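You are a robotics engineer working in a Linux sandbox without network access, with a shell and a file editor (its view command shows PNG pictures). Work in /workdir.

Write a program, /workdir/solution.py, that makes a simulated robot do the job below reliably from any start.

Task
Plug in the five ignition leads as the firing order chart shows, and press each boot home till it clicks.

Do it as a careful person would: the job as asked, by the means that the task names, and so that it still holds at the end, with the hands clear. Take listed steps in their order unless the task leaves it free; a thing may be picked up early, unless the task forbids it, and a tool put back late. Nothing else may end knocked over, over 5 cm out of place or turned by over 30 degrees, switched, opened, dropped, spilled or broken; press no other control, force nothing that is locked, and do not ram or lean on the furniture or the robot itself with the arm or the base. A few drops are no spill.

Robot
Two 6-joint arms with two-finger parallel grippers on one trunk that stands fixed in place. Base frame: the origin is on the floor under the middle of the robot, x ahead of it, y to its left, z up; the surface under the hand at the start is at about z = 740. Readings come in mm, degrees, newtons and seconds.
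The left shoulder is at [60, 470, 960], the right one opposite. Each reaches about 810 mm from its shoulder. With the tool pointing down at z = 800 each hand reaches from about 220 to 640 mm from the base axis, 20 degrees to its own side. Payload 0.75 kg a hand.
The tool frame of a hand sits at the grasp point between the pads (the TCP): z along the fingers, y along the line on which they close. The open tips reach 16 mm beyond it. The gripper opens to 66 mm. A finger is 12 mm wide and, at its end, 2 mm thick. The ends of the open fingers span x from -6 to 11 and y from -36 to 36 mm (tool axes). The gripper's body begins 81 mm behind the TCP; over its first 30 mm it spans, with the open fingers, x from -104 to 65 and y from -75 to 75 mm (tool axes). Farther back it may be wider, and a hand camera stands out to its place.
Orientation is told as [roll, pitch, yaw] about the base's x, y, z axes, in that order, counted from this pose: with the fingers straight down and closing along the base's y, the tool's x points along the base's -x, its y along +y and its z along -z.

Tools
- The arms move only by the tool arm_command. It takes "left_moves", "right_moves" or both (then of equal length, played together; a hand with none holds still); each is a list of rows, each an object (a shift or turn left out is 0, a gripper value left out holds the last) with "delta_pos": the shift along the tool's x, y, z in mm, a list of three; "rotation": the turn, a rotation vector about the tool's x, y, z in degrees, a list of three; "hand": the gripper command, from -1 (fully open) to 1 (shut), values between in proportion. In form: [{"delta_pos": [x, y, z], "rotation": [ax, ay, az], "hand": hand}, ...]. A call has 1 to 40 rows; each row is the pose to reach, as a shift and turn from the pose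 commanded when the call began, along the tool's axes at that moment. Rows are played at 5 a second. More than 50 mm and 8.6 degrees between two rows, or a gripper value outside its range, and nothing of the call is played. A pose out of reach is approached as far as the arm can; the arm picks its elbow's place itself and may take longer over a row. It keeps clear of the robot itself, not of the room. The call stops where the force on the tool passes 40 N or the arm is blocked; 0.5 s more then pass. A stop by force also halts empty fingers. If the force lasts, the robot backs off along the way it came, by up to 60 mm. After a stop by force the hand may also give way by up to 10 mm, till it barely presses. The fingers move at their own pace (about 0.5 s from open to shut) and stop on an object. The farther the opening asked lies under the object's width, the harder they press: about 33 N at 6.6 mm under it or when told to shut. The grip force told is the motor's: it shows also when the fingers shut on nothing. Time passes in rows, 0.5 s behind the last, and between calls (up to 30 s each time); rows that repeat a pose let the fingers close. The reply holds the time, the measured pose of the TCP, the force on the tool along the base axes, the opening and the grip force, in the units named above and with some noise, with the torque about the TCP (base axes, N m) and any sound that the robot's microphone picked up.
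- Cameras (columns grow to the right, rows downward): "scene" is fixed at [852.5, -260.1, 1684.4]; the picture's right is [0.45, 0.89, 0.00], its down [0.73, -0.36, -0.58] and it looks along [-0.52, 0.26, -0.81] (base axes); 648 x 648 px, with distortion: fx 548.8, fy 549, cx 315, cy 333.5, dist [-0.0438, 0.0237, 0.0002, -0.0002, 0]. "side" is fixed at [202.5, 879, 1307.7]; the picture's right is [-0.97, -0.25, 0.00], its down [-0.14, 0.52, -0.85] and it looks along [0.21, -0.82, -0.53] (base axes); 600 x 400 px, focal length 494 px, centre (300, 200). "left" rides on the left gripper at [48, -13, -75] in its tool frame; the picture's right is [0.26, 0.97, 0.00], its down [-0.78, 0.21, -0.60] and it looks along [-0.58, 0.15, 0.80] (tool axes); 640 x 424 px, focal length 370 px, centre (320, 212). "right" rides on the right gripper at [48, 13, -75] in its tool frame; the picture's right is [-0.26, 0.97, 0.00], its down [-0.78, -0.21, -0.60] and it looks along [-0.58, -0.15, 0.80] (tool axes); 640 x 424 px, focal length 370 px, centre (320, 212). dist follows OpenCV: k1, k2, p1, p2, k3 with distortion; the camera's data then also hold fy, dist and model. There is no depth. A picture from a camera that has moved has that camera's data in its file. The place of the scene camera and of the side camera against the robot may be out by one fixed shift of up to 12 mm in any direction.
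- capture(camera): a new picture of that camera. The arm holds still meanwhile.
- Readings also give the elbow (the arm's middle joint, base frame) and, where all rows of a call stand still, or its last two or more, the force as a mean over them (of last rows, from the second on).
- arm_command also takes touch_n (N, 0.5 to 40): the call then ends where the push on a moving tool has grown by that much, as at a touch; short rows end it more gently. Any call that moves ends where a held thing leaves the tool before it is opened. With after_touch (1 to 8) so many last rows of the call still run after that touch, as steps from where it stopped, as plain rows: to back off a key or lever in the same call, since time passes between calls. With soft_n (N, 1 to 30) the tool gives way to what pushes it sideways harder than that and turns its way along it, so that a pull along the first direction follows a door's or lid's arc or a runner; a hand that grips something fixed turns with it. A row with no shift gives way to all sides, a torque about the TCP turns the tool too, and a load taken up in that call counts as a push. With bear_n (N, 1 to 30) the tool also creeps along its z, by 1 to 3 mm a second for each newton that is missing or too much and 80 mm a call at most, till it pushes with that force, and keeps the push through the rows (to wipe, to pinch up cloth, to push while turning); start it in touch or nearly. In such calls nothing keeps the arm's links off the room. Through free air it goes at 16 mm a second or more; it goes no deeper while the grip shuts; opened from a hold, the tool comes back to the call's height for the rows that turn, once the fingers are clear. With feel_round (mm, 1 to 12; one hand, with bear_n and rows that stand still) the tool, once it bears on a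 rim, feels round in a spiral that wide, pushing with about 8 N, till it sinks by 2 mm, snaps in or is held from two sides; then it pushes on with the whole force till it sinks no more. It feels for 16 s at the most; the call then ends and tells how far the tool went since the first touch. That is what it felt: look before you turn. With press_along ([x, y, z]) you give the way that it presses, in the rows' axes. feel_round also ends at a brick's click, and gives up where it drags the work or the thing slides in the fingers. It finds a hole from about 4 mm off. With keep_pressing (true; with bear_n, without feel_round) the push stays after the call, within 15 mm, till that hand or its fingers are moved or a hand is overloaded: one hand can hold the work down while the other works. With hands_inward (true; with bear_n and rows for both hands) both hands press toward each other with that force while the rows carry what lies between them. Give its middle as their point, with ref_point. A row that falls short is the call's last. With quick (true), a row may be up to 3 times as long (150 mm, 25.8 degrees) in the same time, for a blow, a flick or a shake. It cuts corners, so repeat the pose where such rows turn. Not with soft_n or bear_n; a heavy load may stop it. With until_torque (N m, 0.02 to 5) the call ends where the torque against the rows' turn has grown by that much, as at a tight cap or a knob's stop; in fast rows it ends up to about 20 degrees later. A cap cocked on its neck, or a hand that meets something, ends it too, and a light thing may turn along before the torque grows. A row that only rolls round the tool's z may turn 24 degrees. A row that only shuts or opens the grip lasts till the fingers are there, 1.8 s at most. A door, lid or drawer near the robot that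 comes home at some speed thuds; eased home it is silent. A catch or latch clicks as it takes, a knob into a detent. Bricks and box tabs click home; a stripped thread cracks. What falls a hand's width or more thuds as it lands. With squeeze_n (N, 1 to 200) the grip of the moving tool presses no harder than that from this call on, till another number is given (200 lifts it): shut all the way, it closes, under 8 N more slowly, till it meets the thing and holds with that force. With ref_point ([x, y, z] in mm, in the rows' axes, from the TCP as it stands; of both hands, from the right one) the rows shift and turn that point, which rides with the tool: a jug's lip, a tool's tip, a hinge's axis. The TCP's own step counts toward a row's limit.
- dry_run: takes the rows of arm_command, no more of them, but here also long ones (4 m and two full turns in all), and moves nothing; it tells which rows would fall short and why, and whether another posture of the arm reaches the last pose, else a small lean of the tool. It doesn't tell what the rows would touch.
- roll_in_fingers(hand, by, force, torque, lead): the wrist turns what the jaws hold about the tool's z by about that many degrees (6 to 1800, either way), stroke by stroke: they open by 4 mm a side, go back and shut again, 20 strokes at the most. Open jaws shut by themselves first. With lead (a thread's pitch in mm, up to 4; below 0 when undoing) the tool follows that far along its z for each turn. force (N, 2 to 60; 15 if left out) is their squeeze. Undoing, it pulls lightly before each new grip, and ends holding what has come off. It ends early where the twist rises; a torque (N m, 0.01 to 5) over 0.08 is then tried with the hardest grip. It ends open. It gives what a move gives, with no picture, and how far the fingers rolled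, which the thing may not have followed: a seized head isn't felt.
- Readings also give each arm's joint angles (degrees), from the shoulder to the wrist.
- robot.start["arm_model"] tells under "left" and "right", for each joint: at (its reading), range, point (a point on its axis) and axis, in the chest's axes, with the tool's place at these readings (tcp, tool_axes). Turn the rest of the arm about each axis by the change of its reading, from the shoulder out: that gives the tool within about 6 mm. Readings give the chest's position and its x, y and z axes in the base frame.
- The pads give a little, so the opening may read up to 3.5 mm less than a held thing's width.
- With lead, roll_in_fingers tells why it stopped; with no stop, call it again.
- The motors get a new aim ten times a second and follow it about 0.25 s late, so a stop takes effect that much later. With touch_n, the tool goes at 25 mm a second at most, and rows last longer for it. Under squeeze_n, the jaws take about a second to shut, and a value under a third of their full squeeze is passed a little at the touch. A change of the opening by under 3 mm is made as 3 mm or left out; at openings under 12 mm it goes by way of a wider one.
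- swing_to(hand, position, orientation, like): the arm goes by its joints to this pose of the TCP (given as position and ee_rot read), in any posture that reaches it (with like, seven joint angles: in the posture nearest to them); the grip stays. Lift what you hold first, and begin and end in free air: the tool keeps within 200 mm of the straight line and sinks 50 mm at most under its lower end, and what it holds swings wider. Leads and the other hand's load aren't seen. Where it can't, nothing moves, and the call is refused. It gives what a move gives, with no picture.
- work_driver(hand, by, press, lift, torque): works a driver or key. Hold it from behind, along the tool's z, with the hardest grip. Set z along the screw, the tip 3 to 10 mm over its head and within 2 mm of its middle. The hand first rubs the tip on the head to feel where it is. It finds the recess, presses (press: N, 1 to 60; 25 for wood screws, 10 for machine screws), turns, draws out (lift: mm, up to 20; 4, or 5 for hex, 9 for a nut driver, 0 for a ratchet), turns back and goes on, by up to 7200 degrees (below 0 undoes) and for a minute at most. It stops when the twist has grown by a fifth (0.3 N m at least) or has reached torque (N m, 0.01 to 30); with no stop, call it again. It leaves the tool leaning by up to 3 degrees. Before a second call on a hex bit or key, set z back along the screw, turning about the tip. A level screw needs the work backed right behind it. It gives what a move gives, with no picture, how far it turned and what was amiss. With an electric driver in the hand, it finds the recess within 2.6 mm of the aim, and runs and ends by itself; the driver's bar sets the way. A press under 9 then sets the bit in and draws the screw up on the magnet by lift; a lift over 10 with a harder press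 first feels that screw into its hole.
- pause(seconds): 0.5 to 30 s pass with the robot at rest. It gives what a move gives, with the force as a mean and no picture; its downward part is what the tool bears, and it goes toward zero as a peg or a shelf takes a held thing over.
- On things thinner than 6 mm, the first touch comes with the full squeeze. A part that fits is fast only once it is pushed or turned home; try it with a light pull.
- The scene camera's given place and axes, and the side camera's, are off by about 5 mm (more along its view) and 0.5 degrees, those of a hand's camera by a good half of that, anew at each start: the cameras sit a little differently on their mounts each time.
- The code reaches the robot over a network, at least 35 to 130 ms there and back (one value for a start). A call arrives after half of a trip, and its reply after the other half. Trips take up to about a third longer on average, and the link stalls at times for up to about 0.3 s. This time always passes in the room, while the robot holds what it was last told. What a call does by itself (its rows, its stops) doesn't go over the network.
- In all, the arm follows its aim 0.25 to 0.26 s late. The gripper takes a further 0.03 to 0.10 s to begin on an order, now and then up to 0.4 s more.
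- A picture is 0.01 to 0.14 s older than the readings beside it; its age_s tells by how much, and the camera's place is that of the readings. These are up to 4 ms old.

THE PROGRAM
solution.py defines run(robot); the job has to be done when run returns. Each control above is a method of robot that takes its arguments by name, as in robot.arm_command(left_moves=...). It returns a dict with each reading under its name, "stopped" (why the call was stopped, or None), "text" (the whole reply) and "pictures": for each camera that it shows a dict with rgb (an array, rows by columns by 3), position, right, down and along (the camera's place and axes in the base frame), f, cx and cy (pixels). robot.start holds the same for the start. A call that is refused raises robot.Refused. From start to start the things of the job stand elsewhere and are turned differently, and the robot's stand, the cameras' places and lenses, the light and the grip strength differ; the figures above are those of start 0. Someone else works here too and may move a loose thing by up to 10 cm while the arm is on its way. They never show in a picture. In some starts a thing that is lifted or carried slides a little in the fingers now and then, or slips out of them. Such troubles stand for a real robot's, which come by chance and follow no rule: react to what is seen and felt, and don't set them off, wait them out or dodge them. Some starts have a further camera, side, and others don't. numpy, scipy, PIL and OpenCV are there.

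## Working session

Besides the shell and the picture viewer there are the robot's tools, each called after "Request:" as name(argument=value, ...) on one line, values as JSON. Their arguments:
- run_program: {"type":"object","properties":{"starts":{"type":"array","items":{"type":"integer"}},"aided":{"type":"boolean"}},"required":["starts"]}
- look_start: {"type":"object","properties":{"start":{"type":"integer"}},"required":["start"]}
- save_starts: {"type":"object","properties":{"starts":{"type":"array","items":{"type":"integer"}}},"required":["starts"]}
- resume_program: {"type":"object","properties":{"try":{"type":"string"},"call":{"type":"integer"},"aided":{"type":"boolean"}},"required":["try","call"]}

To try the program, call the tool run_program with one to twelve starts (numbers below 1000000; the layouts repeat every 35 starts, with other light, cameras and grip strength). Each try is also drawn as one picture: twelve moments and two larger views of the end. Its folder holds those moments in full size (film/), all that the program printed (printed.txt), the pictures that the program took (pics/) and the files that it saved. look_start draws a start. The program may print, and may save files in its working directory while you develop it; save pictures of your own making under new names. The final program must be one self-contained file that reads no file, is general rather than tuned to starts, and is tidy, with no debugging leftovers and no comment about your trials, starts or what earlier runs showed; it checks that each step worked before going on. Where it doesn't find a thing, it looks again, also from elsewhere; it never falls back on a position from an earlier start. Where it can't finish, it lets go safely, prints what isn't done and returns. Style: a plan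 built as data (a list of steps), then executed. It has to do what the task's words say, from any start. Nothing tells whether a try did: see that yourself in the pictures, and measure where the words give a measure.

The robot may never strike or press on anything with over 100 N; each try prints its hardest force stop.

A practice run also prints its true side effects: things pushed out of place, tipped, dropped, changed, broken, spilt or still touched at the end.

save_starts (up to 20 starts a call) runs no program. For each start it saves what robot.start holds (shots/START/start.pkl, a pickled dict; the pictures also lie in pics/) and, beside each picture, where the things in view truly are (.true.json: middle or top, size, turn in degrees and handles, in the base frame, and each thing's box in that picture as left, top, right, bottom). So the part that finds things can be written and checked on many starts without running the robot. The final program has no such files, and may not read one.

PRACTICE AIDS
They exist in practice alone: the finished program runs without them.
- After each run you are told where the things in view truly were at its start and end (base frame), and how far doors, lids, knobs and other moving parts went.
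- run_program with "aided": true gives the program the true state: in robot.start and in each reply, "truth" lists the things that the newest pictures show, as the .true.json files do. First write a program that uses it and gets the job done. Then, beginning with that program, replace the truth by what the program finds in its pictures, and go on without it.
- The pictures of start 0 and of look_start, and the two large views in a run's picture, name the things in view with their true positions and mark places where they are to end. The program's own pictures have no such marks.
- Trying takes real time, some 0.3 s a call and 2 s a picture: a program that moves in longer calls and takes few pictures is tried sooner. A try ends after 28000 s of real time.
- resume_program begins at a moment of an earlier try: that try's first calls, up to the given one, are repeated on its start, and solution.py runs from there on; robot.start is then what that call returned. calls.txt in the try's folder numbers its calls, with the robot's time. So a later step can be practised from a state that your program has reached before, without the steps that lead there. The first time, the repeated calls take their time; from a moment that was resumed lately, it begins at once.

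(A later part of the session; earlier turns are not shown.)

View /workdir/v/a.png

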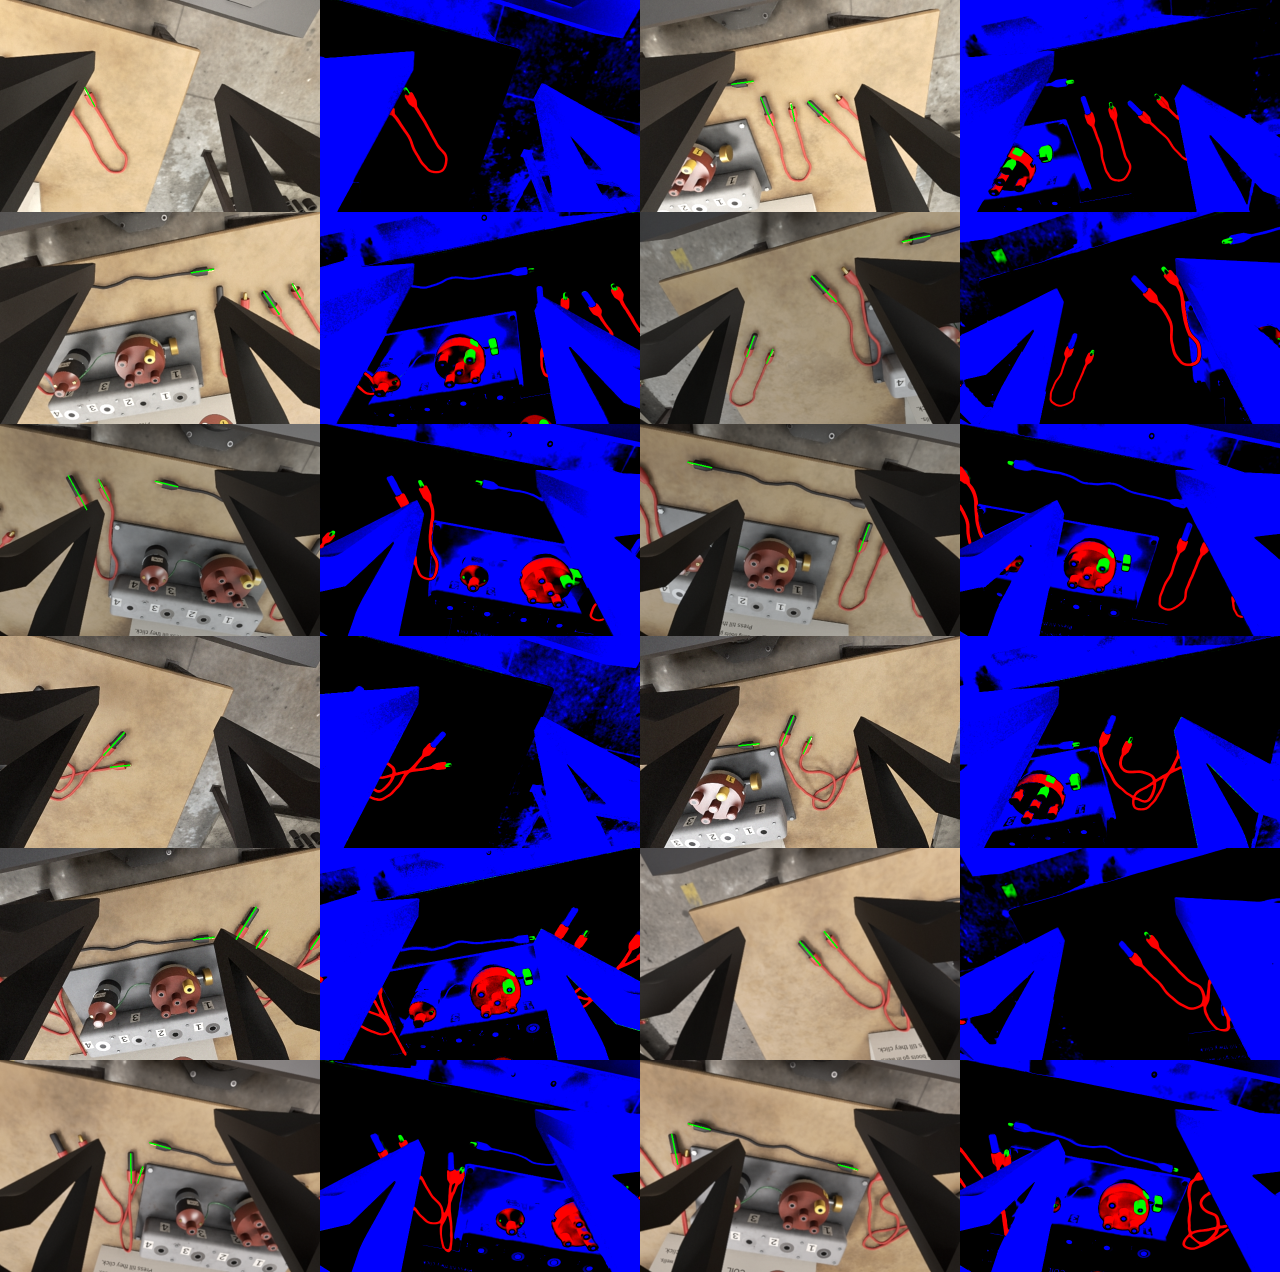

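```bash
cd /workdir; wc -l src/*.py; cat dev/build.sh; cat src/a_geom.py src/b_shapes.py
```

```text
  108 src/a_geom.py
  217 src/b_shapes.py
  316 src/c_view.py
  305 src/d_arm.py
  169 src/e_room.py
  549 src/f_job.py
    4 src/z_dev.py
 1668 total
cd /workdir; cat src/*.py > dev/sol.py
"""Plug in five ignition leads as the firing order chart shows.

All places are in the engine's frame (mm, degrees): the origin is on the table
under the distributor's centre tower, the axes are those of the robot's base.
"""
from collections import Counter, namedtuple
from functools import cached_property, lru_cache
from itertools import permutations, product

import cv2
import numpy as np
from scipy import ndimage
from scipy.spatial import cKDTree
from scipy.spatial.transform import Rotation

# ------------------------------------------------------------------ geometry

X, Y, Z = np.eye(3)
DOWN = np.diag([-1.0, 1.0, -1.0])
TABLE_Z = 740.0


class Trouble(Exception):
    """A step did not work."""


def norm(v):
    return np.linalg.norm(v, axis=-1)


def unit(v):
    v = np.asarray(v, float)
    return v / np.maximum(norm(v), 1e-9)[..., None]


def ramp(x, low, high):
    return np.clip((x - low) / (high - low), 0, 1)


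def turn(vector):
    return Rotation.from_rotvec(vector, degrees=True).as_matrix()


def turn_of(matrix):
    return Rotation.from_matrix(matrix).as_rotvec(degrees=True)


def pose(axes, place):
    result = np.eye(4)
    result[:3, :3], result[:3, 3] = axes, place
    return result


def inverse(T):
    return pose(T[:3, :3].T, -T[:3, :3].T @ T[:3, 3])


def apply(T, points):
    return np.asarray(points, float) @ T[:3, :3].T + T[:3, 3]


def shifted(T, shift):
    return pose(T[:3, :3], T[:3, 3] + shift)


def nudge(x):
    """The pose given by a rotation vector and a shift."""
    return pose(turn(x[:3]), x[3:])


def gap(A, B):
    """The rotation vector and shift that lead from pose A to B, in A's axes."""
    step = inverse(A) @ B
    return np.r_[turn_of(step[:3, :3]), step[:3, 3]]


def squared_up(axes):
    u, _, v = np.linalg.svd(axes)
    return u @ v


def leaning(heading, lean):
    """Tool axes with the fingers leaning from straight down toward a heading."""
    return turn(Z * heading) @ turn(-Y * lean) @ DOWN


def heading_of(v):
    return np.degrees(np.arctan2(v[1], v[0]))


def angle_between(a, b):
    return np.degrees(np.arccos(np.clip(unit(a) @ unit(b), -1, 1)))


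def between(A, B, step=35.0, angle=6.0):
    """Poses along the straight way from A to B, without A."""
    w = turn_of(A[:3, :3].T @ B[:3, :3])
    shift = B[:3, 3] - A[:3, 3]
    n = int(max(1, np.ceil(norm(shift) / step), np.ceil(norm(w) / angle)))
    return [pose(A[:3, :3] @ turn(w * k / n), A[:3, 3] + shift * k / n) for k in range(1, n + 1)]


def slopes(function, x, step=0.01):
    """A function's value and Jacobian."""
    value = function(x)
    return value, np.array([(function(x + step * e) - value) / step for e in np.eye(len(x))]).T


# -------------------------------------------------------------------- shapes

def circle(centre, axis, radius, spacing=2.5):
    """Points and tangents of a circle."""
    u = unit(np.cross(axis, [0.3, 0.5, 0.8]))
    v = np.cross(axis, u)
    t = np.linspace(0, 2 * np.pi, int(np.clip(6.3 * radius / spacing, 12, 60)), endpoint=False)[:, None]
    return centre + radius * (np.cos(t) * u + np.sin(t) * v), np.cos(t) * v - np.sin(t) * u


def segment(a, b, count):
    t = (np.arange(count)[:, None] + 0.5) / count
    return a + t * (b - a), np.tile(unit(b - a), (count, 1))


def joined(parts):
    return tuple(np.concatenate(column) for column in zip(*parts))


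def rectangle(centre, u, v, count):
    corners = np.array(centre) + [u + v, v - u, -u - v, u - v]
    return joined(segment(corners[k - 1], corners[k], count) for k in range(4))


class Cone(namedtuple("Cone", "origin axis r0 h0 r1 h1")):
    """A cut cone or cylinder, with radius r0 at height h0 along its axis and r1 at h1."""

    def flanks(self, eye, count):
        """Points and tangents of the two outline edges that are seen from eye."""
        height = (eye - self.origin) @ self.axis
        out = eye - self.origin - height * self.axis
        u = unit(out)
        v = np.cross(self.axis, u)
        cos = np.clip((self.r0 + self.taper * (height - self.h0)) / max(norm(out), 1e-6), -1, 1)
        ends = [[self.origin + h * self.axis + r * (cos * u + side * np.sqrt(1 - cos ** 2) * v)
                 for r, h in ((self.r0, self.h0), (self.r1, self.h1))] for side in (1, -1)]
        return joined([segment(*ends[0], count), segment(*ends[1][::-1], count)])

    @property
    def taper(self):
        return (self.r1 - self.r0) / (self.h1 - self.h0)

    def hides(self, points, ways):
        """Which of the rays that start at points run through this cone."""
        p = points - self.origin
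        h, dh = p @ self.axis, ways @ self.axis
        dh = np.where(np.abs(dh) < 1e-6, 1e-6, dh)
        ta, tb = (self.h0 + 0.1 - h) / dh, (self.h1 - 0.1 - h) / dh
        first, last = np.maximum(np.minimum(ta, tb), 0.5), np.maximum(ta, tb)
        r, dr = self.r0 - 0.25 + self.taper * (h - self.h0), self.taper * dh
        a = 1 - dh ** 2 - dr ** 2
        b = (p * ways).sum(1) - h * dh - r * dr
        c = (p * p).sum(1) - h ** 2 - r ** 2
        nearest = np.clip(-b / np.where(np.abs(a) < 1e-9, 1e-9, a), first, last)
        return (first < last) & (np.min([(a * t + 2 * b) * t + c for t in (first, last, nearest)], axis=0) < 0)

    def distance(self, points):
        p = points - self.origin
        h = p @ self.axis
        inside = np.clip(h, self.h0, self.h1)
        out = norm(p - h[:, None] * self.axis) - self.r0 - self.taper * (inside - self.h0)
        return np.hypot(np.maximum(out, 0), h - inside)


class Box(namedtuple("Box", "low high")):
    def hides(self, points, ways):
        ways = np.where(np.abs(ways) < 1e-6, 1e-6, ways)
        ta, tb = (np.add(self.low, 0.2) - points) / ways, (np.subtract(self.high, 0.2) - points) / ways
        return np.maximum(np.minimum(ta, tb).max(1), 0.5) < np.maximum(ta, tb).min(1)

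    def distance(self, points):
        return norm(points - np.clip(points, self.low, self.high))


def turned(origin, axis, *profile):
    """The cones of a turned part, from its (radius, height) pairs."""
    return [Cone(np.array(origin, float), axis, *a, *b) for a, b in zip(profile, profile[1:]) if b[1] > a[1]]


def hidden(points, eye, solids):
    ways = unit(eye - points)
    return np.any([solid.hides(points, ways) for solid in solids], axis=0)


# ---------------------------------------------------------------- the engine

WELLS = {n: np.array([109.6, 67.4 - 85 * (n - 1), 75]) for n in (1, 2, 3, 4)}
FIRING_ORDER = (1, 3, 4, 2)
# As on the chart, the towers follow the firing order clockwise from the yellow one.
TOWERS = {n: turn(-90 * k * Z) @ [-26.15, 26.15, 95.2] for k, n in enumerate(FIRING_ORDER)}
SOCKETS = {**{f"well {n}": place for n, place in WELLS.items()},
           **{f"tower {n}": place for n, place in TOWERS.items()},
           "centre tower": np.array([0, 0, 95.2]), "coil": np.array([0, -150.1, 115.2])}
PLATE = Box((-63.9, -255.6, -5), (164.9, 134.4, 7.3))


class Engine:
    """The engine's solids and the edges that show in pictures."""

    def __init__(self):
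        coil = SOCKETS["coil"] * [1, 1, 0]
        self.outlined = (turned((0, 0, 0), Z, (49.9, 34.2), (49.9, 48.3), (51.9, 48.3), (49.2, 75))
                         + turned(coil, Z, (26.9, 7), (26.9, 84.1), (10.4, 96.4))
                         + turned((-0.6, 0, 32.9), Y, (18.5, 69.6), (18.5, 82.5))
                         + turned((139.1, 0, 62.4), Y, (12.6, -222), (12.6, 102))
                         + turned((0, 102.3, 62.4), X, (12.6, 80), (12.6, 139))
                         + turned((0, -222.3, 62.4), X, (12.6, 80), (12.6, 139)))
        self.solids = (turned((0, 0, 0), Z, (25, 7), (25, 34.2))
                       + turned((79.9, 0, 62.4), Y, (12.6, -222), (12.6, 102))
                       + [Box((80, -222, 0), (139, 102, 75)), Box((67.5, -231, 0), (151.5, 111, 63)), PLATE])
        edges = [circle(Z * h, Z, r) for r, h in ((49.2, 75), (51.9, 48.3), (49.9, 34.2))]
        edges += [circle(coil + Z * h, Z, 26.9, 5) for h in (28.3, 48.2, 84.1)]
        edges += [circle(np.array([-0.6, y, 32.9]), Y, 18.5, 6) for y in (69.6, 82.5)]
        edges.append(rectangle((50.5, -60.6, 7.3), 114.4 * X, 195 * Y, 30))
        mouths = []
        for name, top in SOCKETS.items():
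            if name.startswith("well"):
                mouths.append(circle(top, Z, 6.4))
                edges += [circle(top, Z, 16.3, 5), rectangle(top + [-11.8, -31, 0], 12.3 * X, 10.2 * Y, 4),
                          rectangle((67.3, top[1], 47.8), 11.1 * Z, 11.2 * Y, 4)]
            else:
                r, foot = 10 if name == "tower 1" else 9.5, top[2] - (18.8 if name == "coil" else 20.2)
                mouths.append(circle(top, Z, 3.7))
                edges += [circle(top * [1, 1, 0] + Z * h, Z, r, 4) for h in (foot, top[2] - 2.3)]
                side, chamfer = turned(top * [1, 1, 0], Z, (r, foot), (r, top[2] - 2.3), (r - 2.3, top[2]))
                self.outlined.append(side)
                self.solids.append(chamfer)
        self.solids += self.outlined
        self.mouths, self.edges = joined(mouths), joined(edges)

    def outline(self, eye):
        """Points and tangents of the edges seen from eye, and which of them are dark inside."""
        flanks = [cone.flanks(eye, int(np.clip((cone.h1 - cone.h0) / 4.5, 3, 24))) for cone in self.outlined]
        points, tangents = joined([self.mouths, self.edges] + flanks)
        seen = ~hidden(points, eye, self.solids)
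        return points[seen], tangents[seen], (np.arange(len(points)) < len(self.mouths[0]))[seen]

    @cached_property
    def distances(self):
        grid = np.moveaxis(np.mgrid[-120:220:4, -320:200:4, 0:184:4], 0, -1)
        bulk = self.solids + [Box((67.5, -235, 0), (151.5, 115, 75))]
        return np.min([solid.distance(grid.reshape(-1, 3).astype(np.float32)) for solid in bulk],
                      axis=0).reshape(grid.shape[:3])

    def distance(self, points):
        return ndimage.map_coordinates(self.distances, (points - [-120, -320, 0]).T / 4, order=1, mode="nearest")


ENGINE = Engine()


# ----------------------------------------------------------------- the boots

class Boot(namedtuple("Boot", "radius body pin_radius pin colour pin_colour")):
    """A kind of boot. Its frame sits where the body meets the pin, with z toward the tip."""

    TAPER, NECK, CABLE = 10, 4.25, 3.1

    @property
    def tip(self):
        return Z * self.pin

    @property
    def tail(self):
        return -Z * (self.body + self.TAPER)

    @property
    def cones(self):
        chamfer = self.pin_radius / 3
        return turned((0, 0, 0), Z, (self.NECK, self.tail[2]), (self.radius, -self.body), (self.radius, 0),
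                      (self.pin_radius, 0), (self.pin_radius, self.pin - chamfer), (self.pin_radius - chamfer, self.pin))

    def outline(self, eye):
        """Points and tangents of the edges seen from eye, all in the boot's frame."""
        cones = self.cones
        rims = []
        for r, h in ((self.NECK, self.tail[2]), (self.radius, 0), (cones[-1].r0, cones[-1].h0), (cones[-1].r1, self.pin)):
            points, tangents = circle(Z * h, Z, r, 1.2)
            near, slant = (points - Z * h) @ eye > 0, unit(eye - Z * h)[2]
            # A rim seen edge-on counts once, and the chamfer shows only against the background.
            keep = near == (eye[2] < self.pin) if h == cones[-1].h0 else near | (abs(slant) > 0.2)
            rims.append((points[keep], tangents[keep]))
        points, tangents = joined([cone.flanks(eye, int(cone.h1 - cone.h0)) for cone in cones] + rims)
        cable = Cone(self.tail, Z, self.CABLE, -20, self.CABLE, 0)
        seen = ~hidden(points, eye, cones + [cable])
        return points[seen], tangents[seen]


LONG = Boot(9.25, 22, 6.75, 40, "red", "black")
SHORT = Boot(8.25, 20, 3.6, 14, "red", "brass")
BLACK = Boot(8.25, 20, 3.6, 14, "black", "brass")


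def boot_pose(place, way):
    """The frame of a boot that points this way, with its y upward."""
    across = unit(np.cross(Z, way) + 1e-6 * unit(np.cross(X + 0.1 * Y, way)))
    return pose(np.c_[across, np.cross(unit(way), across), unit(way)], place)


def standing(place, heading=0):
    """The frame of a boot that points down, as taken by a hand with this heading."""
    return pose(turn(Z * heading) @ np.c_[-Y, -X, -Z], place)


def seated_solids(boot, socket):
    """A plugged boot and the stiff start of its cable."""
    return turned(SOCKETS[socket], Z, (boot.radius, 0), (boot.radius, boot.body), (boot.NECK, boot.body + boot.TAPER),
                  (1, boot.body + 35))


def cable_between(a, b, length):
    """Points along a stiff cable that leaves two boots, each given by its kind and its frame."""
    tails = np.array([apply(frame, boot.tail) for boot, frame in (a, b)])
    t = np.linspace(0, 1, 30)[:, None]
    curves = [(1 - t) ** 2 * ((1 + 2 * t) * tails[0] - 3 * t * reach * a[1][:3, 2])
              + t ** 2 * ((3 - 2 * t) * tails[1] - 3 * (1 - t) * reach * b[1][:3, 2]) for reach in range(20, 300, 20)]
    return min(curves, key=lambda curve: abs(norm(np.diff(curve, axis=0)).sum() - length))
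```

```bash
cd /workdir; cat src/d_arm.py src/e_room.py
```

```text
# ---------------------------------------------------------------------- arms

OPEN = 66.0
NO_PUSH = (np.zeros(3), np.zeros(3))  # a point and a force in the tool's frame
# One finger as seen in the tool's frame, with its pad at y = 0.
FINGER = np.array([(-5, 1, 16), (7.5, 0.7, 16), (7.5, 3, 16), (-5, 3, 16),
                   (-22, 4, -55), (29, 4, -45), (29, 19, -50), (-22, 19, -55)], float)


def fingers(width):
    return [(FINGER + Y * width / 2) * [1, side, 1] for side in (1, -1)]


def block(low, high, spacing=13):
    """Points on the faces of a box."""
    grid = np.stack(np.meshgrid(*[np.linspace(a, b, int((b - a) / spacing) + 2) for a, b in zip(low, high)],
                                indexing="ij"), -1)
    face = np.ones(grid.shape[:3], bool)
    face[1:-1, 1:-1, 1:-1] = False
    return grid[face]


@lru_cache(None)
def hand_points(width, side):
    """Points on a hand in its tool frame: fingers, rail, camera, bracket and motor."""
    rings = [finger[:4] * (1 - t) + finger[4:] * t for finger in fingers(width) for t in np.linspace(0, 1.35, 13)]
    rail = 42 + max(width, 20) / 2
    return np.concatenate(rings + [(ring + np.roll(ring, 1, 0)) / 2 for ring in rings] + [
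        block((-32, -rail, -111), (32, rail, -81)), block((37, -13 * side - 12, -95), (65, -13 * side + 12, -72)),
        block((-104, -22, -120), (-55, 22, -84)), block((-32, -32, -200), (32, 32, -111), 25)])


def hold_for(angle, bite):
    """A boot's frame in the tool's, held at this angle to the fingers and this far in from their corner."""
    along, out = turn(Y * angle) @ Z, turn(Y * angle) @ -X
    return pose(np.c_[-Y, -out, along], (FINGER[0] @ out - bite) * out + 19.5 * along)


def squared_hold(hold):
    """The same hold, with the boot's frame rolled to lie square to the fingers."""
    up = unit(np.cross(hold[:3, 2], -Y))
    return pose(np.c_[np.cross(up, hold[:3, 2]), up, hold[:3, 2]], hold[:3, 3])


class Linkage:
    """An arm's six joints, as the robot describes them."""

    USED = [0, 1, 3, 4, 5, 6]
    MASSES = np.array([0, 0.8, 0.32, 0.41, 0.12, 0.62])  # kg
    GIVE = np.array([0.4, 0.15, 0.17, 0.65, 0.47, 1.0])  # degrees per N m
    FRICTION = np.array([0.29, 0.1, 0.45, 0.13, 0.13, 0.3])  # degrees

    def __init__(self, model, chest):
        self.at, self.range = np.array(model["at"])[self.USED], np.array(model["range"])[self.USED]
        self.points = apply(chest, np.array(model["point"])[self.USED])
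        self.axes = unit(np.array(model["axis"])[self.USED]) @ chest[:3, :3].T
        self.home = chest @ pose(squared_up(np.array(model["tool_axes"]).T), model["tcp"])

    def chain(self, q):
        """The tool's pose and each joint's point and axis."""
        T, points, axes = np.eye(4), np.empty((6, 3)), np.empty((6, 3))
        for k, R in enumerate(turn(self.axes * (q - self.at)[:, None])):
            points[k], axes[k] = apply(T, self.points[k]), T[:3, :3] @ self.axes[k]
            T = T @ pose(R, self.points[k] - R @ self.points[k])
        return T @ self.home, points, axes

    def tool(self, q):
        return self.chain(q)[0]

    def solve(self, goal, q):
        """The joint angles near q that come nearest to the goal, and whether they reach it."""
        for _ in range(30):
            T, points, axes = self.chain(q)
            miss = np.r_[3 * turn_of(goal[:3, :3] @ T[:3, :3].T), goal[:3, 3] - T[:3, 3]]
            if np.abs(miss).max() < 0.02:
                return q, True
            J = np.vstack([3 * axes.T, np.radians(np.cross(axes, T[:3, 3] - points).T)])
            step = np.linalg.solve(J.T @ J + 0.003 * np.eye(6), J.T @ miss)
            q = q + step / max(1, np.abs(step).max() / 15)
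        return q, False

    def ease(self, q):
        """Degrees to spare before a joint limit, the stretched elbow or the straight wrist."""
        return min((q - self.range[:, 0]).min() - 2, (self.range[:, 1] - q).min() - 2, q[2] - 24, q[4] - 9)

    def lead(self, q, way, push):
        """How far the soft joints' commands must lead to bear the arm, move it this way and push so."""
        T, points, axes = self.chain(q)
        middles = np.array([points[0], 0.3 * points[1] + 0.7 * points[2], *(points[2:5] + points[3:]) / 2,
                            apply(T, [-12, 0, -100])])

        def torques(places, forces):
            return np.einsum("jkd,jd->jk", np.cross(places - points[:, None], forces), axes) / 1000

        weight = np.triu(torques(middles, np.outer(self.MASSES, 9.81 * Z))).sum(1)
        pushing = torques(apply(T, push[0])[None], T[:3, :3] @ push[1])[:, 0]
        friction = self.FRICTION + [0, 0.09 * abs(weight[1] + pushing[1]), 0, 0, 0, 0]
        return self.GIVE * (weight + pushing) + way * friction


class Arm:
    """An arm that learns from its views of the engine where its tool truly is."""

    # How far off the joint readings, the camera's mount and the base may be.
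    DOUBT = np.array([1.5, 0.6, 0.8, 3, 2, 3] + [0.25] * 3 + [3] * 3 + [0.15, 0.15, 0.5] + [16] * 3)

    def __init__(self, robot, name, base):
        start = robot.start
        self.robot, self.name, self.side, self.base = robot, name, 1 if name == "left" else -1, base
        self.links = Linkage(start["arm_model"][name], pose(np.array(start["chest axes"]).T, start["chest position"]))
        self.errors, self.sightings, self.tan = np.zeros(18), [], None
        self.opening, self.boot, self.hold, self.other = OPEN, None, None, None
        self.way_out, self.heard = None, ""
        self.trim = np.zeros((2, 6))
        self.read(start)
        self.command, self.in_step = self.told, False
        self.mount = inverse(self.told) @ given_pose(start["pictures"][name])

    # What the readings tell

    def read(self, reply):
        self.reply = reply
        axes = Rotation.from_euler("xyz", reply[self.name + "_ee_rot"], degrees=True).as_matrix() @ DOWN
        self.told = pose(axes, reply[self.name + "_position"])
        self.q = self.links.solve(self.told, np.array(reply[self.name + "_joint angles"])[Linkage.USED])[0]
        self.width = reply[self.name + "_grip_width"]
        self.force = np.array(reply.get(self.name + "_mean force", reply[self.name + "_force"]))

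    def call(self, control, **arguments):
        """Use one of the robot's controls and note whether both hands still hold what they held."""
        try:
            reply = getattr(self.robot, control)(**arguments)
        except self.robot.Refused as refusal:
            self.command, self.in_step = self.command_for(self.q), False
            raise Trouble(f"the {self.name} arm refused: {refusal}") from None
        self.heard += str(reply.get("heard") or "")
        for arm in (self, self.other):
            arm.read(reply)
        if reply["stopped"] or any("out of reach" in key for key in reply):
            self.command, self.in_step = self.command_for(self.q), False
        for arm in (self, self.other):
            if arm.boot and arm.width < 2:
                arm.boot = None
                raise Trouble(f"the boot slipped out of the {arm.name} hand")
        return reply

    def true_tool(self, q, errors=None):
        errors = self.errors if errors is None else errors
        return nudge(errors[12:]) @ self.base @ self.links.tool(q + errors[:6])

    @property
    def slab(self):
        """The slab that carries the arms; it may overhang the table."""
        return Box(*apply(nudge(self.errors[12:]) @ self.base, [(-260, -600, 770), (180, 600, 830)]))

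    def true_mount(self, errors=None):
        return self.mount @ nudge((self.errors if errors is None else errors)[6:12])

    @property
    def tool(self):
        return self.true_tool(self.q)

    def joints_for(self, goal, q=None):
        """The joint readings at which the tool truly is at the goal, and whether it gets there."""
        goal = inverse(nudge(self.errors[12:]) @ self.base) @ goal
        q, reached = self.links.solve(goal, (self.q if q is None else q) + self.errors[:6])
        return q - self.errors[:6], reached

    def follow(self, goals, start=None, q=None, step=40):
        """The joint angles along straight moves through the goals; the last is None if the arm cannot follow."""
        now = self.tool if start is None else start
        for goal in goals:
            for T in between(now, goal, step, step / 4):
                q, reached = self.joints_for(T, q)
                if not reached or self.links.ease(q) < min(0, self.links.ease(self.q) - 1):
                    yield None
                    return
                yield q
            now = goal

    def posture(self, goal):
        """The joint angles at a goal that is come to with the fingers down, or None."""
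        shoulder = apply(self.base, self.links.points[1])
        out = (goal[:3, 3] - shoulder) * [1, 1, 0]
        start = pose(leaning(heading_of(out), 0), shoulder + 380 * unit(out))
        q = self.joints_for(start, np.array([-self.side * heading_of(out), 10, 85, 0, 85, 0]))[0]
        for T in between(start, goal, 150, 15):
            q, reached = self.joints_for(T, q)
        return q if reached and self.links.ease(q) > 0 else None

    def points(self, q, width=None):
        """Points on the hand and the links."""
        T, joints, _ = self.links.chain(q + self.errors[:6])
        ends = joints[[1, 2, 4]]
        spines = [a + np.linspace(0, 1.1, 10)[:, None] * (b - a) for a, b in zip(ends, ends[1:])]
        links = [(spine[:, None] + circle(np.zeros(3), unit(spine[1] - spine[0]), 42, 50)[0]).reshape(-1, 3)
                 for spine in spines]
        hand = apply(T, hand_points(2 * round((self.width if width is None else width) / 2), self.side))
        return apply(nudge(self.errors[12:]) @ self.base, np.concatenate([hand] + links))

    # Looking

    def measure_mount(self):
        """Note where the camera is said to sit on the tool; the arm must be at rest."""
        self.mount = inverse(self.told) @ given_pose(self.robot.capture(camera=self.name)["pictures"][self.name])

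    def look(self):
        picture = self.robot.capture(camera=self.name)["pictures"][self.name]
        self.q = self.links.solve(given_pose(picture) @ inverse(self.mount), self.q)[0]
        view = View(picture, self.tool @ self.true_mount(), self.tan)
        for finger in fingers(self.width):
            view.cover(apply(self.tool, finger), 5 if len(self.sightings) > 3 else 14)
        return view

    def learn(self, fit):
        """Refine the arm's errors by one more sighting of the engine."""
        spread = np.linalg.inv(fit.information / 4 + 1e-4 * np.eye(6)) + np.diag([0.04] * 3 + [0.2] * 3) ** 2
        self.sightings.append((self.q, fit.pose, np.linalg.cholesky(np.linalg.inv(spread)).T))

        def misses(errors):
            mount = self.true_mount(errors)
            return np.concatenate([weight @ gap(camera, self.true_tool(q, errors) @ mount)
                                   for q, camera, weight in self.sightings])

        for _ in range(3):
            miss, J = slopes(misses, self.errors)
            weight = np.repeat(1 / (1 + (miss.reshape(-1, 6) ** 2).sum(1) / 40), 6)
            self.errors = self.errors - np.linalg.solve(J.T @ (weight[:, None] * J) + np.diag(self.DOUBT ** -2),
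                                                        J.T @ (weight * miss) + self.errors / self.DOUBT ** 2)

    def aimed(self, axes, target, distance, pixel_rise=14):
        """The tool pose with these axes whose camera sees the target clear of the fingers."""
        mount = self.true_mount()
        way = axes @ mount[:3, :3] @ turn(X * pixel_rise) @ Z
        return pose(axes, np.asarray(target) - way * distance - axes @ mount[:3, 3])

    # Moving

    def play(self, commands, **options):
        """Play poses given in the robot's own terms."""
        commands = [T for A, B in zip([self.command] + commands, commands) for T in between(A, B, 49, 8.4)]
        for first in range(0, len(commands), 40):
            batch = commands[first:first + 40]
            rows, self.command = self.rows(batch), batch[-1]
            reply = self.call("arm_command", **{self.name + "_moves": rows}, **options)
            if self.command is not batch[-1]:
                raise Trouble(f"the {self.name} arm was stopped: {reply['stopped'] or 'out of reach'}")

    def may_reach(self, *goals):
        """Whether the robot itself finds nothing against these poses."""
        commands = [self.command_for(self.posture(goal)) for goal in goals]
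        reply = self.robot.dry_run(**{self.name + "_moves": self.rows(commands)})
        return not any("short" in key for key in reply)

    def rows(self, commands):
        return [{"rotation": step[:3].tolist(), "delta_pos": step[3:].tolist(), "hand": 1 - 2 * self.opening / OPEN}
                for step in (gap(self.command, T) for T in commands)]

    def command_for(self, q, way=0, push=NO_PUSH):
        """What to command so that the joints, moving this way (-1 to 1 each), come to q."""
        trim = self.trim[0] * (1 - way) / 2 + self.trim[1] * (1 + way) / 2
        return self.links.tool(q + self.links.lead(q, way, push) + trim)

    def move(self, *goals, step=33.0, **options):
        """Move the tool along straight lines through the goals and let it stand there."""
        path, now = [self.q], self.tool
        for goal in goals:
            for T in between(now, goal, step, step / 5.5):
                path.append(self.joints_for(T, path[-1])[0])
            now = goal
        if len(path) > 3:
            path[-1:] = [path[-1] + share * (path[-2] - path[-1]) for share in (0.4, 0.1, 0)]
        ways = np.clip(np.diff(path, axis=0) / 0.04, -1, 1)
        self.way, self.aim = ways[-1], path[-1]
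        commands = [self.command_for(q, way) for q, way in zip(path[1:], ways)]
        self.play(commands + [commands[-1]] * 2 + [self.command_for(path[-1])], **options)

    def settle(self, goal, within=0.6, point=(0, 0, 0)):
        """Move to the goal and correct what friction leaves, until this point of the tool is there."""
        for _ in range(6):
            self.move(goal)
            if norm(apply(self.tool, point) - apply(goal, point)) < within:
                break
            miss = np.clip(self.aim - self.q, -0.4, 0.4)
            self.trim = np.clip(self.trim + 0.8 * miss * [self.way < -0.5, self.way > 0.5], -0.5, 0.5)

    def push(self, goal, point, force):
        """Command a pose close by, and this force at a point of the tool."""
        q = self.joints_for(goal)[0]
        way = np.clip((self.joints_for(shifted(goal, 10 * unit(force)))[0] - q) / 0.3, -1, 1)
        self.play([self.command_for(q, way, (point, goal[:3, :3].T @ force))] * 3)

    def swing(self, q):
        """Go by the joints; afterwards the commanded pose is known exactly."""
        self.command, self.in_step = self.command_for(q), True
        angles = Rotation.from_matrix(self.command[:3, :3] @ DOWN).as_euler("xyz", degrees=True)
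        self.call("swing_to", hand=self.name, position=self.command[:3, 3].tolist(), orientation=angles.tolist(),
                  like=np.insert(q, 2, 0).tolist())

    def grip(self, opening):
        self.opening, self.boot = opening, None
        self.play([self.command] * 5)

    def rest(self, seconds=0.5):
        self.call("pause", seconds=seconds)
# --------------------------------------------------------------- finding ways

Lead = namedtuple("Lead", "name boots sockets length")
# A short boot goes in first, since it is the easier one to draw out again.
LEADS = [Lead(f"red lead {n}", (SHORT, LONG), (f"tower {n}", f"well {n}"), 430) for n in WELLS]
LEADS.append(Lead("black lead", (BLACK, BLACK), ("coil", "centre tower"), 275))

# One end of a lead: the hand that plugs it in, with what heading and at what angle to the fingers.
End = namedtuple("End", "boot socket arm heading angle")
RELEASE = 28  # the opening with which a hand leaves a plugged boot
BITE = 7.5  # how far in from the fingers' corner a boot's axis lies
ANGLES = {LONG.pin: (49, 52), SHORT.pin: (55, 60)}  # between the fingers and a boot, by the length of its pin


def cable_of(lead):
    return cable_between(*zip(lead.boots, (standing(SOCKETS[socket]) for socket in lead.sockets)), lead.length)


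def least_distance(solids, points):
    return min((solid.distance(points).min(initial=np.inf) for solid in solids), default=np.inf)


def furniture_distance(points, floor=0.0):
    """How near the points come to the engine, the table and the chart that leans back behind the engine."""
    behind = points[np.abs(points[:, 1] + 80) < 330]
    chart = 0.9 * (155 + 0.5 * behind[:, 2] - behind[:, 0]).min(initial=np.inf) if len(behind) else np.inf
    return min(ENGINE.distance(points).min(), points[:, 2].min() - floor, chart)


def socket_poses(end, hold):
    """The tool's poses short of the socket, over it and with the boot home."""
    home = standing(SOCKETS[end.socket], end.heading) @ inverse(hold)
    back = turn(Z * end.heading) @ -X
    return (shifted(home, Z * (end.boot.pin + 40) + 40 * back), shifted(home, Z * (end.boot.pin + 12)), home,
            shifted(home, Z * 25 + 45 * back))


class Way:
    """One way for a hand to plug in an end, rated by how much it has to spare (1 is plenty, 0 nothing)."""

    def __init__(self, end, hold):
        self.end, self.spare, self.rooms = end, -1, {}
        arm, poses = end.arm, socket_poses(end, hold)
        q = arm.posture(poses[0])
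        path = [q] if q is None else [q, *arm.follow(poses[1:], poses[0], q)]
        if path[-1] is None:
            return
        hands = np.concatenate([arm.points(q, RELEASE) for q in path])
        pins = np.linspace(*(apply(T @ hold, end.boot.tip) for T in poses[:2]), 5)
        points, self.hands = np.r_[hands[norm(hands - SOCKETS[end.socket]) > 26], pins], hands[::7]
        self.points = points[(norm(points[:, :2] - [50, -60]) < 240) & (points[:, 2] < 340)]
        self.parts = min(arm.links.ease(q) for q in path), furniture_distance(points)
        self.spare = min(min(arm.links.ease(q) for q in path) / 14, (furniture_distance(points) - 2) / 9, 1)

    def rating(self, leads):
        """The rating once these leads are in."""
        for lead in leads:
            if lead.name not in self.rooms and self.spare > 0:
                solids = [solid for end in zip(lead.boots, lead.sockets) for solid in seated_solids(*end)]
                self.rooms[lead.name] = ((least_distance(solids, self.points) - 2) / 10,
                                         cKDTree(cable_of(lead)).query(self.points)[0].min())
        rooms = [self.rooms[lead.name] for lead in leads if self.spare > 0]
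        crowding = sum(0.1 * (1 - ramp(cable, 5, 40)) for _, cable in rooms)
        spare = min([self.spare] + [boots for boots, _ in rooms])
        return spare * (1 - crowding) if spare > 0 else spare


def headings_for(arm):
    return -arm.side * np.arange(-30, 121, 7.5)


def ranked(ways, leads):
    """The ways that work once these leads are in, best first."""
    return sorted((way for way in ways if way.rating(leads) > 0), key=lambda way: -way.rating(leads))


def arrange(arms, leads, done):
    """The order of the leads and the ways of plugging them in that leave the most to spare."""
    ways = {}
    for lead, k, arm in product(leads, (0, 1), arms):
        boot, socket = lead.boots[k], lead.sockets[k]
        ways[socket, arm] = ranked((Way(End(boot, socket, arm, heading, angle), hold_for(angle, BITE))
                                    for heading in headings_for(arm) for angle in ANGLES[boot.pin]), [])

    @lru_cache(None)
    def apart(a, b):
        return ramp(cKDTree(a.hands).query(b.hands, distance_upper_bound=90)[0].min(), 40, 80)

    @lru_cache(None)
    def best_pair(lead, before):
        leads, best = done + list(before), (np.inf, None)
        for hands in (arms, arms[::-1]):
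            for pair in product(*(ranked(ways[choice], leads)[:6] for choice in zip(lead.sockets, hands))):
                cost = sum(1 / way.rating(leads) + 0.002 * abs(way.end.heading + 55 * way.end.arm.side) for way in pair)
                if cost < best[0] and apart(*pair) > 0 and cost / apart(*pair) < best[0]:
                    best = cost / apart(*pair), [way.end for way in pair]
        return best

    def steps(order):
        return [best_pair(lead, frozenset(order[:k])) for k, lead in enumerate(order)]

    order = min(permutations(leads), key=lambda order: sum(cost for cost, _ in steps(order)))
    return [(lead, ends) for lead, (_, ends) in zip(order, steps(order))]


class Room:
    """What stands in one arm's way just now. A held lead's other end is at the anchor, or else dangles."""

    DANGLING = np.array([(150, 0, 0), (190, 0, -100), (150, 50, -200), (150, -50, -200), (120, 50, -280), (120, -50, -280)])

    def __init__(self, arm, solids, cables, anchor, length):
        self.arm, self.solids, self.anchor, self.length = arm, solids + [arm.slab], anchor, length
        self.other = cKDTree(arm.other.points(arm.other.q))
        self.cables = cKDTree(np.concatenate([[(0, 0, -100)], *cables]))

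    def margins(self, q):
        """Millimetres to spare to fixed things, to the other arm and in the held cable; and how near cables are."""
        arm, points, slack, crowding = self.arm, self.arm.points(q), np.inf, 0
        if arm.boot:
            tool = arm.true_tool(q)
            points = np.r_[points, apply(tool @ arm.hold, [arm.boot.tip, arm.boot.tip / 2])]
            if self.anchor is None:
                lead = tool[:3, 3] + self.DANGLING @ turn(Z * (heading_of(tool[:3, 1]) - 90)).T
                lead[:, 2] = np.maximum(lead[:, 2], 60)
                crowding = 1 - ramp(min(furniture_distance(lead), self.cables.query(lead)[0].min()), 10, 50)
            else:
                slack = self.length - 85 - norm(apply(tool @ arm.hold, arm.boot.tail - 30 * Z) - self.anchor)
        fixed = min(furniture_distance(points), least_distance(self.solids, points[points[:, 2] < 220]))
        crowding += 1 - ramp(self.cables.query(points, distance_upper_bound=40)[0].min(), 5, 35)
        return np.array([fixed - 20, self.other.query(points, distance_upper_bound=80)[0].min() - 45, slack]), crowding

    def cost(self, goals, least, limit=np.inf):
        """The cost of moving through the goals; infinite if a margin falls under the least allowed."""
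        total, before = 0, self.arm.q
        for q in self.arm.follow(goals):
            if q is None:
                return np.inf
            margins, crowding = self.margins(q)
            total, before = total + 10 + 0.3 * np.abs(q - before).max() + 40 * crowding, q
            if (margins < least).any() or total > limit:
                return np.inf
        return total

    def route(self, goal, random, tries=120):
        """Poses that lead to the goal through free air, or None."""
        arm, start, q = self.arm, self.arm.tool, self.arm.posture(goal)
        if q is None:
            return None
        at_goal = self.margins(q)[0]
        if (at_goal < [-18, -20, -25]).any():
            return None
        least = np.minimum(np.minimum(self.margins(arm.q)[0], at_goal) - [3, 3, 10], 0)
        best, lowest, found = None, np.inf, 0
        headings = [heading_of(T[:3, 1] @ turn(Z * 90)) for T in (start, goal)]
        for k in range(tries):
            vias = []
            for t in ([], [0.1, 0.9], [0.5])[k and 1 + k % 2]:
                spread = min(k / 30, 1.5)
                place = start[:3, 3] * (1 - t) + goal[:3, 3] * t + random.normal(0, 50 * spread, 3)
                axes = start[:3, :3] @ turn(t * turn_of(start[:3, :3].T @ goal[:3, :3]))
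                if k % 4 < 2:
                    axes = leaning(np.interp(t, (0, 1), headings) + random.normal(0, 15 * spread), random.uniform(0, 35))
                vias.append(pose(axes, place + Z * random.uniform(0, 160)))
            cost = self.cost(vias + [goal], least, lowest)
            if cost < lowest:
                best, lowest, found = vias + [goal], cost, found or k + 1
            if best and (k > found + 25 or lowest < 16 * len(between(start, goal, 40, 10))):
                break
        return best
```

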